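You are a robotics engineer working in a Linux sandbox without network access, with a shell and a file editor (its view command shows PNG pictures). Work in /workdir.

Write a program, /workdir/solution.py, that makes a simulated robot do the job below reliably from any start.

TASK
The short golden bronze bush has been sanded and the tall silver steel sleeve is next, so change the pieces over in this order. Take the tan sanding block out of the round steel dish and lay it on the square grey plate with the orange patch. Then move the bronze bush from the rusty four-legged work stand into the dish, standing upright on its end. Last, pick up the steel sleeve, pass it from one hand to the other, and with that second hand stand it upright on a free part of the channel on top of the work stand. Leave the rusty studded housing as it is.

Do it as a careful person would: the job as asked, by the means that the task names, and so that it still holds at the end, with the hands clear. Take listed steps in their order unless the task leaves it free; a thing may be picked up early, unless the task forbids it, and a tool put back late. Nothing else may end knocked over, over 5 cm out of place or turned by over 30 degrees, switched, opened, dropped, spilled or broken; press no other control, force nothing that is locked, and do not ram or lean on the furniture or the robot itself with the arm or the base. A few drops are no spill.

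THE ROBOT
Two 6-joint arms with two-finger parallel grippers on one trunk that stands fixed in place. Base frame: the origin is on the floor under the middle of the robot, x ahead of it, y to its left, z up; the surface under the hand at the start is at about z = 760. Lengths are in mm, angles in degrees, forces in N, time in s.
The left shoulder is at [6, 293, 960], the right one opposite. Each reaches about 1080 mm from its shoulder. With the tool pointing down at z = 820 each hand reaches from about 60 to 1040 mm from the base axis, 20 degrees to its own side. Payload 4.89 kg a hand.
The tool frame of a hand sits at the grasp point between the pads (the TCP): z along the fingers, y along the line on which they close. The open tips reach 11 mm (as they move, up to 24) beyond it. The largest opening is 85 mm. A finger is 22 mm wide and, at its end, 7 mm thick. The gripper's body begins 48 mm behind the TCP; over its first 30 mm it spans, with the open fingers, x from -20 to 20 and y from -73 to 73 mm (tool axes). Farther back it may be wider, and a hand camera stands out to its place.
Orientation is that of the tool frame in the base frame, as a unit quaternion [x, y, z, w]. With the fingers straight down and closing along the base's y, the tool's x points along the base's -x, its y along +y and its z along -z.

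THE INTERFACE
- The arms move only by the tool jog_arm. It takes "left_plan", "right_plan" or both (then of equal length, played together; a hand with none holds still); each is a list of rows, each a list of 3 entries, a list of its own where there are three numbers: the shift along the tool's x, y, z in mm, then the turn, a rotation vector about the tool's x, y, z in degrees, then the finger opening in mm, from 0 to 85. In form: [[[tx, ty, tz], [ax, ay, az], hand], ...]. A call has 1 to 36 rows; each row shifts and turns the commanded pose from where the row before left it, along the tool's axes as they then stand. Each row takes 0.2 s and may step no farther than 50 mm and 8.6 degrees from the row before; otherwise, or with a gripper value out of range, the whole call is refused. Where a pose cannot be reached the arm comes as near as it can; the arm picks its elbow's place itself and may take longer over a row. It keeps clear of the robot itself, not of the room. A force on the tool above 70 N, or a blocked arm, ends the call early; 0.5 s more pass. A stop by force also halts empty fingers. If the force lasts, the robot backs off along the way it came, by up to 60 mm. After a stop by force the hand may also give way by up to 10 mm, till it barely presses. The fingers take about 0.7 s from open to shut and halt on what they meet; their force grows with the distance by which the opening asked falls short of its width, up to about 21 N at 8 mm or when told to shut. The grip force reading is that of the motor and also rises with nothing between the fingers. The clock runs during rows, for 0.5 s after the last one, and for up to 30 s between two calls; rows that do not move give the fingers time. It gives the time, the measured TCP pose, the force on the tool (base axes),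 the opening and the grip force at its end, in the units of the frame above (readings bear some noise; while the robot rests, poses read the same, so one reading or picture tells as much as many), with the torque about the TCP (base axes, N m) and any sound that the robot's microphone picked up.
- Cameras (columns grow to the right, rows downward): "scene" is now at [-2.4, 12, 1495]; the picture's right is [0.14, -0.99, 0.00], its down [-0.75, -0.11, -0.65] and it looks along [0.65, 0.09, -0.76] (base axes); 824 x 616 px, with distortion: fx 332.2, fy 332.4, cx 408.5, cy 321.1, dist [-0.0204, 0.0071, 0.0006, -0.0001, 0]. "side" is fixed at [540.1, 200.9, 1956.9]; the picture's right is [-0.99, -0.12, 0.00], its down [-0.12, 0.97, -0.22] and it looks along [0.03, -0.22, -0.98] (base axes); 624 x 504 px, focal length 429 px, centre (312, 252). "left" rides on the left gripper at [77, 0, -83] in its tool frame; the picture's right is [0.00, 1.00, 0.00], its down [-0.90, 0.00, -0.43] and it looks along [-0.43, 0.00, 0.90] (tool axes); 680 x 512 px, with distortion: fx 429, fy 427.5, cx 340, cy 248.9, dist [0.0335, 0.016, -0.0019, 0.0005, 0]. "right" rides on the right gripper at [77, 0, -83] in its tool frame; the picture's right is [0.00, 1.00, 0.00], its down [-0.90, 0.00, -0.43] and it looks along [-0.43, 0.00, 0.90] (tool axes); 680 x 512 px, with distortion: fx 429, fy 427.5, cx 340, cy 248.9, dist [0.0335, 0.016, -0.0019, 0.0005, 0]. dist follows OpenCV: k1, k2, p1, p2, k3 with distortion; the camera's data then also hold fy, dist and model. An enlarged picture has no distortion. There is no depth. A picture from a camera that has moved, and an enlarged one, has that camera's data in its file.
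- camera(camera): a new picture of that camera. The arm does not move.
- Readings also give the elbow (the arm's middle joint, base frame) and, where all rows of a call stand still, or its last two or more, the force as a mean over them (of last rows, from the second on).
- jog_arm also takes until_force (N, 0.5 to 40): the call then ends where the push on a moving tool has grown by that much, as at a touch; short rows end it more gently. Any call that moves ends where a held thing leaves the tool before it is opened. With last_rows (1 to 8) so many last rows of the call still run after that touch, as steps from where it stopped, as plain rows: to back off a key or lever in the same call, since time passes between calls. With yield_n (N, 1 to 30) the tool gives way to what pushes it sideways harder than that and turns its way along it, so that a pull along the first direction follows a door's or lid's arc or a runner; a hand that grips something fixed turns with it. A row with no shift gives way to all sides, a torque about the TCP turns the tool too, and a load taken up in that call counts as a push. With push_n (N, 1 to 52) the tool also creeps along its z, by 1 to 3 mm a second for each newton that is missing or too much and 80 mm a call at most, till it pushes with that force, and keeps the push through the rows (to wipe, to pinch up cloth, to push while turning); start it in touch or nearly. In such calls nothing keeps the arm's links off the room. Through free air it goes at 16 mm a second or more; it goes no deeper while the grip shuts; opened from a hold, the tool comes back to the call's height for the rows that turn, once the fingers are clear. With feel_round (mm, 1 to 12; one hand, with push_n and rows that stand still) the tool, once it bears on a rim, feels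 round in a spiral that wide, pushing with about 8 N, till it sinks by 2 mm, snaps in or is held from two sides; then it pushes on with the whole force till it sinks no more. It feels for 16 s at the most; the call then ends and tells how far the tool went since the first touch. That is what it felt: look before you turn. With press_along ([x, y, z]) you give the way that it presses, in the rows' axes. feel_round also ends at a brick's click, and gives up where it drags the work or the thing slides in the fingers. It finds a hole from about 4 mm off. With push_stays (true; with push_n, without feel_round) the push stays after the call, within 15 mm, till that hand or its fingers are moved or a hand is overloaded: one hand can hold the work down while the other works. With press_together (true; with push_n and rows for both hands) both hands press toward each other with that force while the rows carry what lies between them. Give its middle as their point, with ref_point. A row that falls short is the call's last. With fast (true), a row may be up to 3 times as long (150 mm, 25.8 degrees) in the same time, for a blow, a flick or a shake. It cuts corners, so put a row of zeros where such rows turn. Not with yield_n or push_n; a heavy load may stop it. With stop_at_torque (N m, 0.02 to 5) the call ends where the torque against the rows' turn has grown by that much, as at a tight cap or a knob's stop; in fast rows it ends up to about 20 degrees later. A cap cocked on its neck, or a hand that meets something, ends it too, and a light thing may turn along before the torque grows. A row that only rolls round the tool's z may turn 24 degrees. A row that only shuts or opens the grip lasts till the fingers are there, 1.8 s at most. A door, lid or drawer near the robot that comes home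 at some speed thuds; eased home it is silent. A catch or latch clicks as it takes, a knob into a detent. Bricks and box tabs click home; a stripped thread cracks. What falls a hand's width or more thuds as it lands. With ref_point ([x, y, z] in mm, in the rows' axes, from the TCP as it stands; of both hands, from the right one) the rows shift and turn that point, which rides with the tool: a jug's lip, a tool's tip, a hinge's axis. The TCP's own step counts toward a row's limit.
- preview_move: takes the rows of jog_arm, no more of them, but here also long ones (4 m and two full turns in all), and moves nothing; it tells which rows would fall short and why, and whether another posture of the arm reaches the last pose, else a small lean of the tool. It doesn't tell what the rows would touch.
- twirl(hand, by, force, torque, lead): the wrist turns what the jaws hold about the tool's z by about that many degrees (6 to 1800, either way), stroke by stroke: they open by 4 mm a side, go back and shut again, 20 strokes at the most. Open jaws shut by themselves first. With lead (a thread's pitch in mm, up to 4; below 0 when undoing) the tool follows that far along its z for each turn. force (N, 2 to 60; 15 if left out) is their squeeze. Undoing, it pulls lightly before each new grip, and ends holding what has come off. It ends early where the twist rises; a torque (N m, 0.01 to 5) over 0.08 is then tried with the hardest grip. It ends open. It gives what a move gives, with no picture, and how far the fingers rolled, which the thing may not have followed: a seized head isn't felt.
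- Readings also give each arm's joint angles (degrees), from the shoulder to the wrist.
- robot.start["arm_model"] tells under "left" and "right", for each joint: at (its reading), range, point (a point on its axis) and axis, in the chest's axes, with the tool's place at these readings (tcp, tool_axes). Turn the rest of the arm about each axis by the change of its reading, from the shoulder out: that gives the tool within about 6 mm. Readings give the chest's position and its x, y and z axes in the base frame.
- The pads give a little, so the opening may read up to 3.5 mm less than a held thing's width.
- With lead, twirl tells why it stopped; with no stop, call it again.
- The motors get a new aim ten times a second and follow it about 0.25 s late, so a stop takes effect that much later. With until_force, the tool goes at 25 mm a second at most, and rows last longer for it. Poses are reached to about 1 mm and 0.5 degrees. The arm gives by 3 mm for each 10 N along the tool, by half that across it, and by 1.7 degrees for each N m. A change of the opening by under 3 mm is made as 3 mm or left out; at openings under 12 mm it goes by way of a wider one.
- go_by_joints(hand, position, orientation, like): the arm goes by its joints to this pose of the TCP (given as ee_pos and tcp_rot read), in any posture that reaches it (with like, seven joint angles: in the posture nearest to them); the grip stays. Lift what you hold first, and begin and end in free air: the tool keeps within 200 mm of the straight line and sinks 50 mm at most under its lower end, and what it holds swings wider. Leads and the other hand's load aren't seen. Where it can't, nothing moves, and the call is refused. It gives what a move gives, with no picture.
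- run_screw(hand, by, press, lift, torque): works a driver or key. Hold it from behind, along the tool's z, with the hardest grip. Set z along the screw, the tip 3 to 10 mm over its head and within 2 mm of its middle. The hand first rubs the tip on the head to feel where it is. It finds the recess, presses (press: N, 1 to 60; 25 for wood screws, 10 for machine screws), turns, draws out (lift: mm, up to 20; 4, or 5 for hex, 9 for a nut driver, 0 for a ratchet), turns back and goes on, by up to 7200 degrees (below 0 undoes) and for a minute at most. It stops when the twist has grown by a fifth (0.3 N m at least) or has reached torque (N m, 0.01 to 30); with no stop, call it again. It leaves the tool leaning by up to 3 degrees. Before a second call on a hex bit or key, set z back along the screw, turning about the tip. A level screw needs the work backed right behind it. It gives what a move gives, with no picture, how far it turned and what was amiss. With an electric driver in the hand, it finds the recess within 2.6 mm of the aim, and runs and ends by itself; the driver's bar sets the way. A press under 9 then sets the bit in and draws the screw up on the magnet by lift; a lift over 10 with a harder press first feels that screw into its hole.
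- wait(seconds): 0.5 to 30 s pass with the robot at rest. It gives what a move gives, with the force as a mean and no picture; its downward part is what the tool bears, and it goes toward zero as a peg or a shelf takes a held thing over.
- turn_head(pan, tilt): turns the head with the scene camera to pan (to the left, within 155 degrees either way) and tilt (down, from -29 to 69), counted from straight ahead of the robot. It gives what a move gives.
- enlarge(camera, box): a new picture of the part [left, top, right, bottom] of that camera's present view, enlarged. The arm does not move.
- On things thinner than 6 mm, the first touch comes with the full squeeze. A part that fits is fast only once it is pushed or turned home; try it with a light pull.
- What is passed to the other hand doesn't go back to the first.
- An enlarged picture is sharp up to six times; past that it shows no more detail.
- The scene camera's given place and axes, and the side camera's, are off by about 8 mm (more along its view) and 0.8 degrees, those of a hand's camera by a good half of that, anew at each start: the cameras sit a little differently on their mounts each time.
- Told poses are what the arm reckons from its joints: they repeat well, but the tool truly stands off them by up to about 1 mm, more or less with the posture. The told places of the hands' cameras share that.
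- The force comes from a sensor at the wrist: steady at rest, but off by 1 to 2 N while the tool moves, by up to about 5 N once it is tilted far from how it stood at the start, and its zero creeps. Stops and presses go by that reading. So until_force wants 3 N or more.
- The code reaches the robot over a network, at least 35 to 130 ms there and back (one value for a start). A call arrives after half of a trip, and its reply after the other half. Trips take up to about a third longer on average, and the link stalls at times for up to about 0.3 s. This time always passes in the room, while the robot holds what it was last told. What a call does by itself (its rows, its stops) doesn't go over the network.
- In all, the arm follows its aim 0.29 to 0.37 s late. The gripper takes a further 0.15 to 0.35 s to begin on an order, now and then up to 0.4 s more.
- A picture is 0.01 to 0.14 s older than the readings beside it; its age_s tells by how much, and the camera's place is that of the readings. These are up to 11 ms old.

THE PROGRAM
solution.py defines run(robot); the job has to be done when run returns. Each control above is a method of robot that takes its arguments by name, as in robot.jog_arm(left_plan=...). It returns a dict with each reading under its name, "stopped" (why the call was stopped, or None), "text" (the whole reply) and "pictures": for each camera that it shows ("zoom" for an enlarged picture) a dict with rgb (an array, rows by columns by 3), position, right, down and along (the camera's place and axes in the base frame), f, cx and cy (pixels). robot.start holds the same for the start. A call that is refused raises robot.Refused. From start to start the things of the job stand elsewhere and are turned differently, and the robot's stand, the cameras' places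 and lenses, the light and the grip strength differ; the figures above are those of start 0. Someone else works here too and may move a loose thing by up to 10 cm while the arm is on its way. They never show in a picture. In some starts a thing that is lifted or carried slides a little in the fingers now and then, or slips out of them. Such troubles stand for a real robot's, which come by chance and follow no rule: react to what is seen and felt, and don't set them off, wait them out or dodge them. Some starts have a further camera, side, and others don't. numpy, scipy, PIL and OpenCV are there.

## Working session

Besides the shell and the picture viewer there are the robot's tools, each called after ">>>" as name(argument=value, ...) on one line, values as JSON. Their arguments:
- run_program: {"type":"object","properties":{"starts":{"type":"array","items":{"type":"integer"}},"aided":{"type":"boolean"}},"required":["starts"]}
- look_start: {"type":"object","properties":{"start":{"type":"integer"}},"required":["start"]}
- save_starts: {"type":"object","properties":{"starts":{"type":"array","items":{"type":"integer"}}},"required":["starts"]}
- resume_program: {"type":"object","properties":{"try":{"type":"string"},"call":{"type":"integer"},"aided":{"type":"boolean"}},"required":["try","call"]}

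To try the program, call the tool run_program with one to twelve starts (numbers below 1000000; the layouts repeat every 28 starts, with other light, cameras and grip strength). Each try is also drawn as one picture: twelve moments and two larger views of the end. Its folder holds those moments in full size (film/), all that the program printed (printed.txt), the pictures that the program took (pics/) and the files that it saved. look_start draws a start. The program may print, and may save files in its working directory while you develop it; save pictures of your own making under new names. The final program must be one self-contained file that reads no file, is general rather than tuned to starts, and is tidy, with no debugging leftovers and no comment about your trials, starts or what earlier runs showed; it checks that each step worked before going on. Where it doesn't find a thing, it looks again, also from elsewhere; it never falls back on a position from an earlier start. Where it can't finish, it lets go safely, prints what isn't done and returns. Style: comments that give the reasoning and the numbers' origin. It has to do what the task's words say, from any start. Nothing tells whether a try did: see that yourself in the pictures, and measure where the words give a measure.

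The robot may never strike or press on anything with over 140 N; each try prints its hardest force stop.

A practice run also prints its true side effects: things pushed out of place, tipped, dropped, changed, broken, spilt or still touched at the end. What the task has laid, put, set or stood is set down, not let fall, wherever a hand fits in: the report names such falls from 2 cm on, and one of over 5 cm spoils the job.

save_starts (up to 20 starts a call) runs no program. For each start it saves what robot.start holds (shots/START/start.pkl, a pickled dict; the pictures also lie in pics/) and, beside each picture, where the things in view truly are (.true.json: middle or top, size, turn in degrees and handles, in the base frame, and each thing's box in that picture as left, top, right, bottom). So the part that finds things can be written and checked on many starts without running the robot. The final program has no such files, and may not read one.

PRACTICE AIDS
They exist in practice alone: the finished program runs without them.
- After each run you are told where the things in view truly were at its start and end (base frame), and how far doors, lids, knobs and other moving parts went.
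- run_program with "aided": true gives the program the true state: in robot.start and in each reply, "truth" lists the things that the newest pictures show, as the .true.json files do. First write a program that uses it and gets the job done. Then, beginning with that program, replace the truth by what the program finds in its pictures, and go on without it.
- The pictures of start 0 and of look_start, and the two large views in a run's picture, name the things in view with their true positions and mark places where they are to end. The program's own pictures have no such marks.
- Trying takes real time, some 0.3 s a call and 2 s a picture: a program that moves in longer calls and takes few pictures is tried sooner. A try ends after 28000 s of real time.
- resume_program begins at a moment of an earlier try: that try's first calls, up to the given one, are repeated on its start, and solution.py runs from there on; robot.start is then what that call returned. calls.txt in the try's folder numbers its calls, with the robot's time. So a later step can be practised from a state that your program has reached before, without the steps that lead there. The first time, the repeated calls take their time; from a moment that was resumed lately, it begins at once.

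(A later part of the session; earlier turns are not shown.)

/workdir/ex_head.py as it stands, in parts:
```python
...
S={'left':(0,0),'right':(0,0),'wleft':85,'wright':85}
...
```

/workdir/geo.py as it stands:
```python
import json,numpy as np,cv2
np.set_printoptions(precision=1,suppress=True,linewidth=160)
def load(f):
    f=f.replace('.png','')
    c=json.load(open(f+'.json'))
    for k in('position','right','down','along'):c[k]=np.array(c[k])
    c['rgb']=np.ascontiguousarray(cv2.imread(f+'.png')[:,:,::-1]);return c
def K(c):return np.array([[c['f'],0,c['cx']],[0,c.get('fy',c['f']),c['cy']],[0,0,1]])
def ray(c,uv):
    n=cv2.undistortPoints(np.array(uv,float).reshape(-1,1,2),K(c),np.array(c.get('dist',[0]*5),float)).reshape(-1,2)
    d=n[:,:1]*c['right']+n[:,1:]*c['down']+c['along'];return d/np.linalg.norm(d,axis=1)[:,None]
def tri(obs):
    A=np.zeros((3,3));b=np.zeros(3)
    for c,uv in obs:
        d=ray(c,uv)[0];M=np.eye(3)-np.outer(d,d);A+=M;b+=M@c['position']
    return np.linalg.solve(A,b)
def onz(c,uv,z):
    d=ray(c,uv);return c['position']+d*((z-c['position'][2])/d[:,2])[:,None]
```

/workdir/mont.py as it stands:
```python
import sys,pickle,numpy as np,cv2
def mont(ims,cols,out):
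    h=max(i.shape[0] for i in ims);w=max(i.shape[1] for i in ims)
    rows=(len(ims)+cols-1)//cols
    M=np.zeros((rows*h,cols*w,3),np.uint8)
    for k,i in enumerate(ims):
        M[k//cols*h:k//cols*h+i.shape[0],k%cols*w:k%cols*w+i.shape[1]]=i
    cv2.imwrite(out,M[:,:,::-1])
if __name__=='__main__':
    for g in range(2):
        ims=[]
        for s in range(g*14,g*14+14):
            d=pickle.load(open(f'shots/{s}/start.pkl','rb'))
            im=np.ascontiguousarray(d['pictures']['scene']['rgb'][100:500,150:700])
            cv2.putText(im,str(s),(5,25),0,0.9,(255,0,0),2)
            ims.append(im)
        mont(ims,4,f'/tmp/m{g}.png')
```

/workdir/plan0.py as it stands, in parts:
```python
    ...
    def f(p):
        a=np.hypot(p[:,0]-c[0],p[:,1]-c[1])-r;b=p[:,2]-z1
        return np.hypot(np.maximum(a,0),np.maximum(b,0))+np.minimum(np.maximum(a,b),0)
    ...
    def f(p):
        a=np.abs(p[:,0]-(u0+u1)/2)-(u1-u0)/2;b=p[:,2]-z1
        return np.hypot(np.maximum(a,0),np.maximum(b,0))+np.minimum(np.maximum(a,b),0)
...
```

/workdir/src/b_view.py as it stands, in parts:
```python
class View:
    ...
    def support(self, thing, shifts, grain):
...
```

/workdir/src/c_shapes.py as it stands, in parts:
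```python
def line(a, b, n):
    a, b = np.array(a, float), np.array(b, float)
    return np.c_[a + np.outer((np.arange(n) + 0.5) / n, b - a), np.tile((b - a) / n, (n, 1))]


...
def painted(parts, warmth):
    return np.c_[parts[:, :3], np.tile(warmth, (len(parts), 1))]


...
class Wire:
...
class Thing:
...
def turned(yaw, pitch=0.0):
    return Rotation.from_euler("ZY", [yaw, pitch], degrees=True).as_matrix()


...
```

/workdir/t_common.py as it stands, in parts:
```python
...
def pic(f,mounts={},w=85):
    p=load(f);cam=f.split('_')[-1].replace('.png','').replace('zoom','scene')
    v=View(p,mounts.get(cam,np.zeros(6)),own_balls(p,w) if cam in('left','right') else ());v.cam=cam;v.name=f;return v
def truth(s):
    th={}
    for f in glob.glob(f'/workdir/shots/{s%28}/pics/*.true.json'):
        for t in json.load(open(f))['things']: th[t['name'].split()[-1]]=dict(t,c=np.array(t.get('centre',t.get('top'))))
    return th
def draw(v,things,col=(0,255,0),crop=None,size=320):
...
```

View /workdir/pics/m1.png

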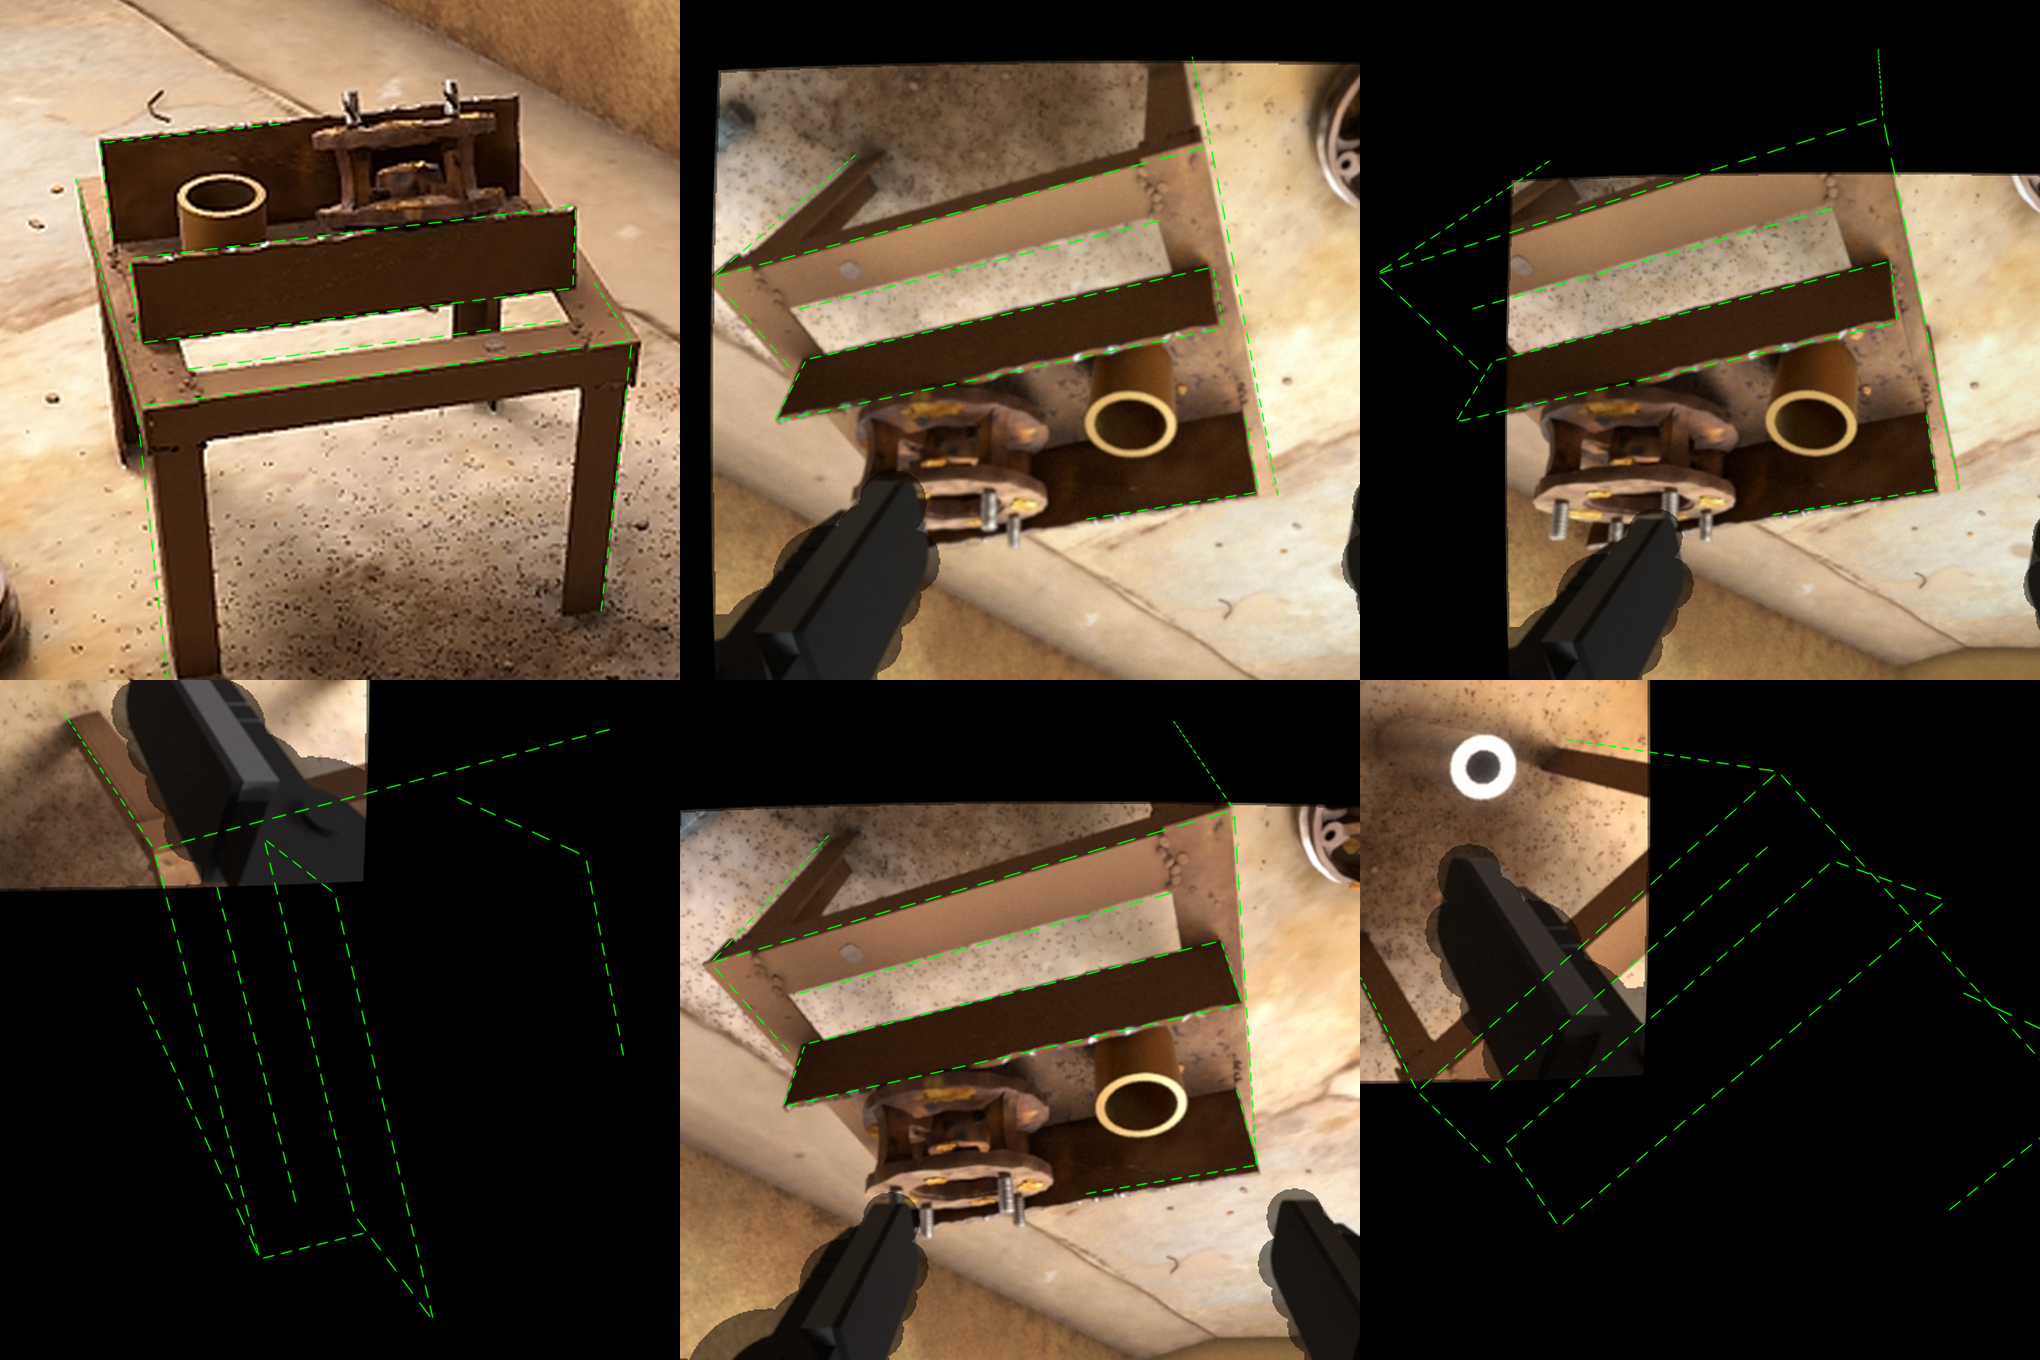

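```bash
cd /workdir && cat > t_stand2.py <<'E'
from t_common import *
import pickle
M=pickle.load(open('mounts.pkl','rb'));S=[]
for s in M:
    T=truth(s);S.append((T['channel']['c'],[pic(f,M[s]) for f in sorted(glob.glob(f'runs/010_start{s}/pics/*.png')) if f[-12:-4] in('013_zoom','023_left','025_left','027_left')]))
R=turned(15);sk=[painted(line((0,0,0),(0,1,0),1),(-9,9))]
def sc(parts,g,doubt=.1):
    w=Wire('',parts,sk);return np.mean([Thing(w,c,R).support(V,g)[0] for c,V in S])
L=[((-118,-140,-5),(-118,140,-5)),((-118,139,-5),(152,137,-5)),((-118,-141,-5),(-50,-141,-5)),((-88,-110,-5),(-88,110,-5)),((-118,-100,-30),(-118,100,-30)),
((-48,-126,43),(-48,129,43)),((-55,-126,-5),(-55,129,-5)),((62,20,59),(62,129,59)),((-55,129,-5),(-48,129,43)),((-55,-126,-5),(-48,-126,43)),((52,129,0),(62,129,58)),
((-116,137,-35),(-116,137,-205)),((-116,-137,-35),(-116,-137,-205)),((-116,110,-35),(-116,110,-205))]
out=[]
for a,b in L:
    a,b=np.array(a,float),np.array(b,float);k=np.abs(b-a).argmax();idx=[i for i in range(3) if i!=k]
    def mk(x):
        A,B=a.copy(),b.copy();A[idx]+=x[:2];B[idx]+=x[2:];return A,B
    x=np.zeros(4)
    for g in(3,1.2):x=minimize(lambda x:-sc([line(*mk(x),16)],g)+.002*(x**2).sum(),x,method='Nelder-Mead',options=dict(initial_simplex=x+g*np.vstack([np.eye(4),-np.ones(4)/4]),xatol=.3,fatol=1)).x
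    print(*mk(x),round(sc([line(a,b,16)],1.5),2),round(sc([line(*mk(x),16)],1.5),2));out.append(line(*mk(x),16))
def ring(x,rs):
    A=turned(x[3],x[4]);P=np.vstack([arc(r,z,28) for r,z in rs]);return np.c_[x[:3]+P[:,:3]@A.T,P[:,3:]@A.T]
best=[]
for u in(5,15,25):
  for z in(66,74,82):
    for p in(0,12,24):
        x=np.array([u,-41,z,0,p,56.]);f=lambda x:-sc([ring(x,[(x[5],0)])],2.5)
        best.append((f(x),x))
for _,x in sorted(best,key=lambda b:b[0])[:3]:
    r=minimize(f,x,method='Nelder-Mead',options=dict(initial_simplex=x+3*np.vstack([np.eye(6),-np.ones(6)/6]),xatol=.3,fatol=1));print(r.x,r.fun);best.append((r.fun,r.x))
x=min(best,key=lambda b:b[0])[1];out.append(ring(x,[(x[5],0)]))
w=Wire('',out,sk)
mont([draw(v,[Thing(w,S[k][0],R)],crop=(S[k][0]+[0,-20,40],130),size=500) for k in(0,2) for v in S[k][1]],4,'pics/m1.png')
E
python t_stand2.py; grep -h -o '{[^{]*housing[^}]*}' runs/00*/printed.txt | head -3; grep -h housing runs/007_start2/printed.txt | head
```

```text
   SEE right studded suction housing [ 973.   53. 1022.] -87.0 25 rel [393.   2.  22.]Traceback (most recent call last):
  File "/workdir/t_stand2.py", line 5, in <module>
    T=truth(s);S.append((T['channel']['c'],[pic(f,M[s]) for f in sorted(glob.glob(f'runs/010_start{s}/pics/*.png')) if f[-12:-4] in('013_zoom','023_left','025_left','027_left')]))
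                         ~^^^^^^^^^^^
KeyError: 'channel'
```

View /workdir/pics/m1.png

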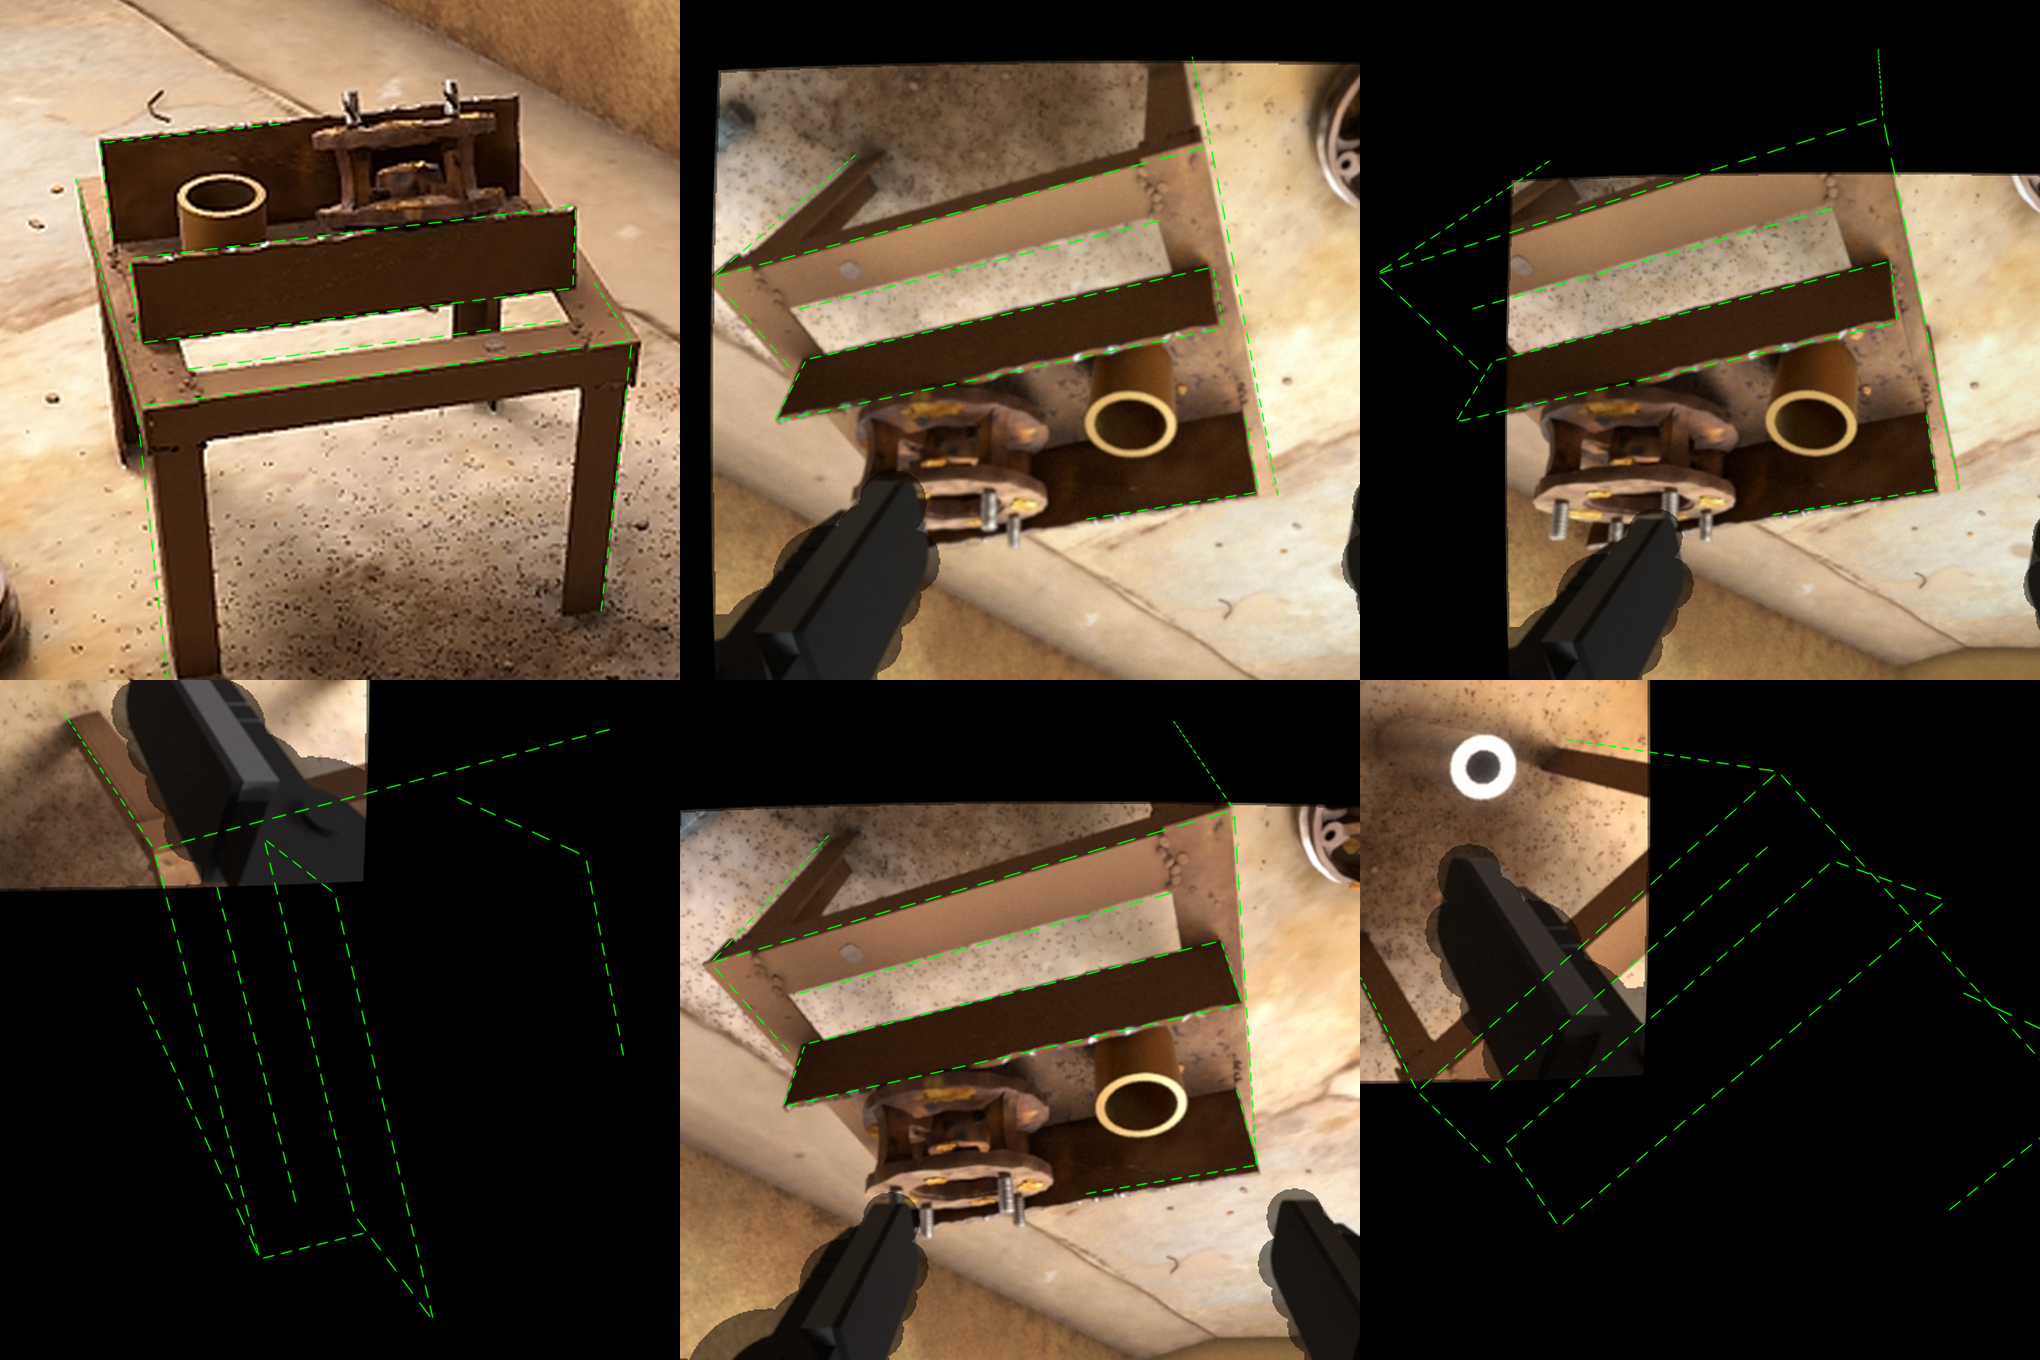

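```bash
cd /workdir && sed -i "s/T\['channel'\]\['c'\]/T['bush']['c']+[18,-67,-25]/" t_stand2.py && python t_stand2.py && cp pics/m1.png pics/m2.png && python -c "
import cv2;i=cv2.imread('pics/m2.png');cv2.imwrite('pics/m2.png',cv2.resize(i,None,fx=.8,fy=.8,interpolation=cv2.INTER_AREA))"
```

```text
[-115.5 -140.    -6.3] [-117.  140.   -6.] 0.35 0.64
[-118.   137.    -7.3] [152.  138.8  -5.7] 0.4 0.46
[-118.  -144.    -3.3] [ -50.  -144.5   -4.3] 0.11 0.61
[ -88.7 -110.    -5.3] [-89.6 110.   -5.7] 0.3 0.67
[-115.5 -100.   -31.8] [-116.8  100.   -31.6] 0.31 0.68
[ -48.6 -126.    42.8] [-49.2 129.   42.6] 0.43 0.59
[ -54.9 -126.    -4.7] [-56.4 129.   -4.5] 0.66 0.74
[63.3 20.  60.3] [ 64.  129.   60.6] 0.35 0.65
[-54.4 126.7  -5. ] [-49.8 126.7  43. ] 0.35 0.48
[ -55.  -128.6   -5. ] [ -47.  -126.2   43. ] 0.5 0.72
[ 53.4 127.9   0. ] [ 62.1 128.   58. ] 0.52 0.6
[-118.8  134.2  -35. ] [-114.4  134.1 -205. ] 0.17 0.77
[-113.8 -141.4  -35. ] [-113.4 -141.5 -205. ] 0.43 0.74
[-118.9  107.   -35. ] [-116.1  106.7 -205. ] 0.07 0.63
[ 21.2 -44.   68.8   1.2  24.4  53. ] -0.5460758979859932
[ 17.  -40.6  72.3   0.4  24.1  51.8] -0.5588652193974829
[ 16.4 -40.2  72.7   0.4  24.2  51.7] -0.5590256702512019
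```

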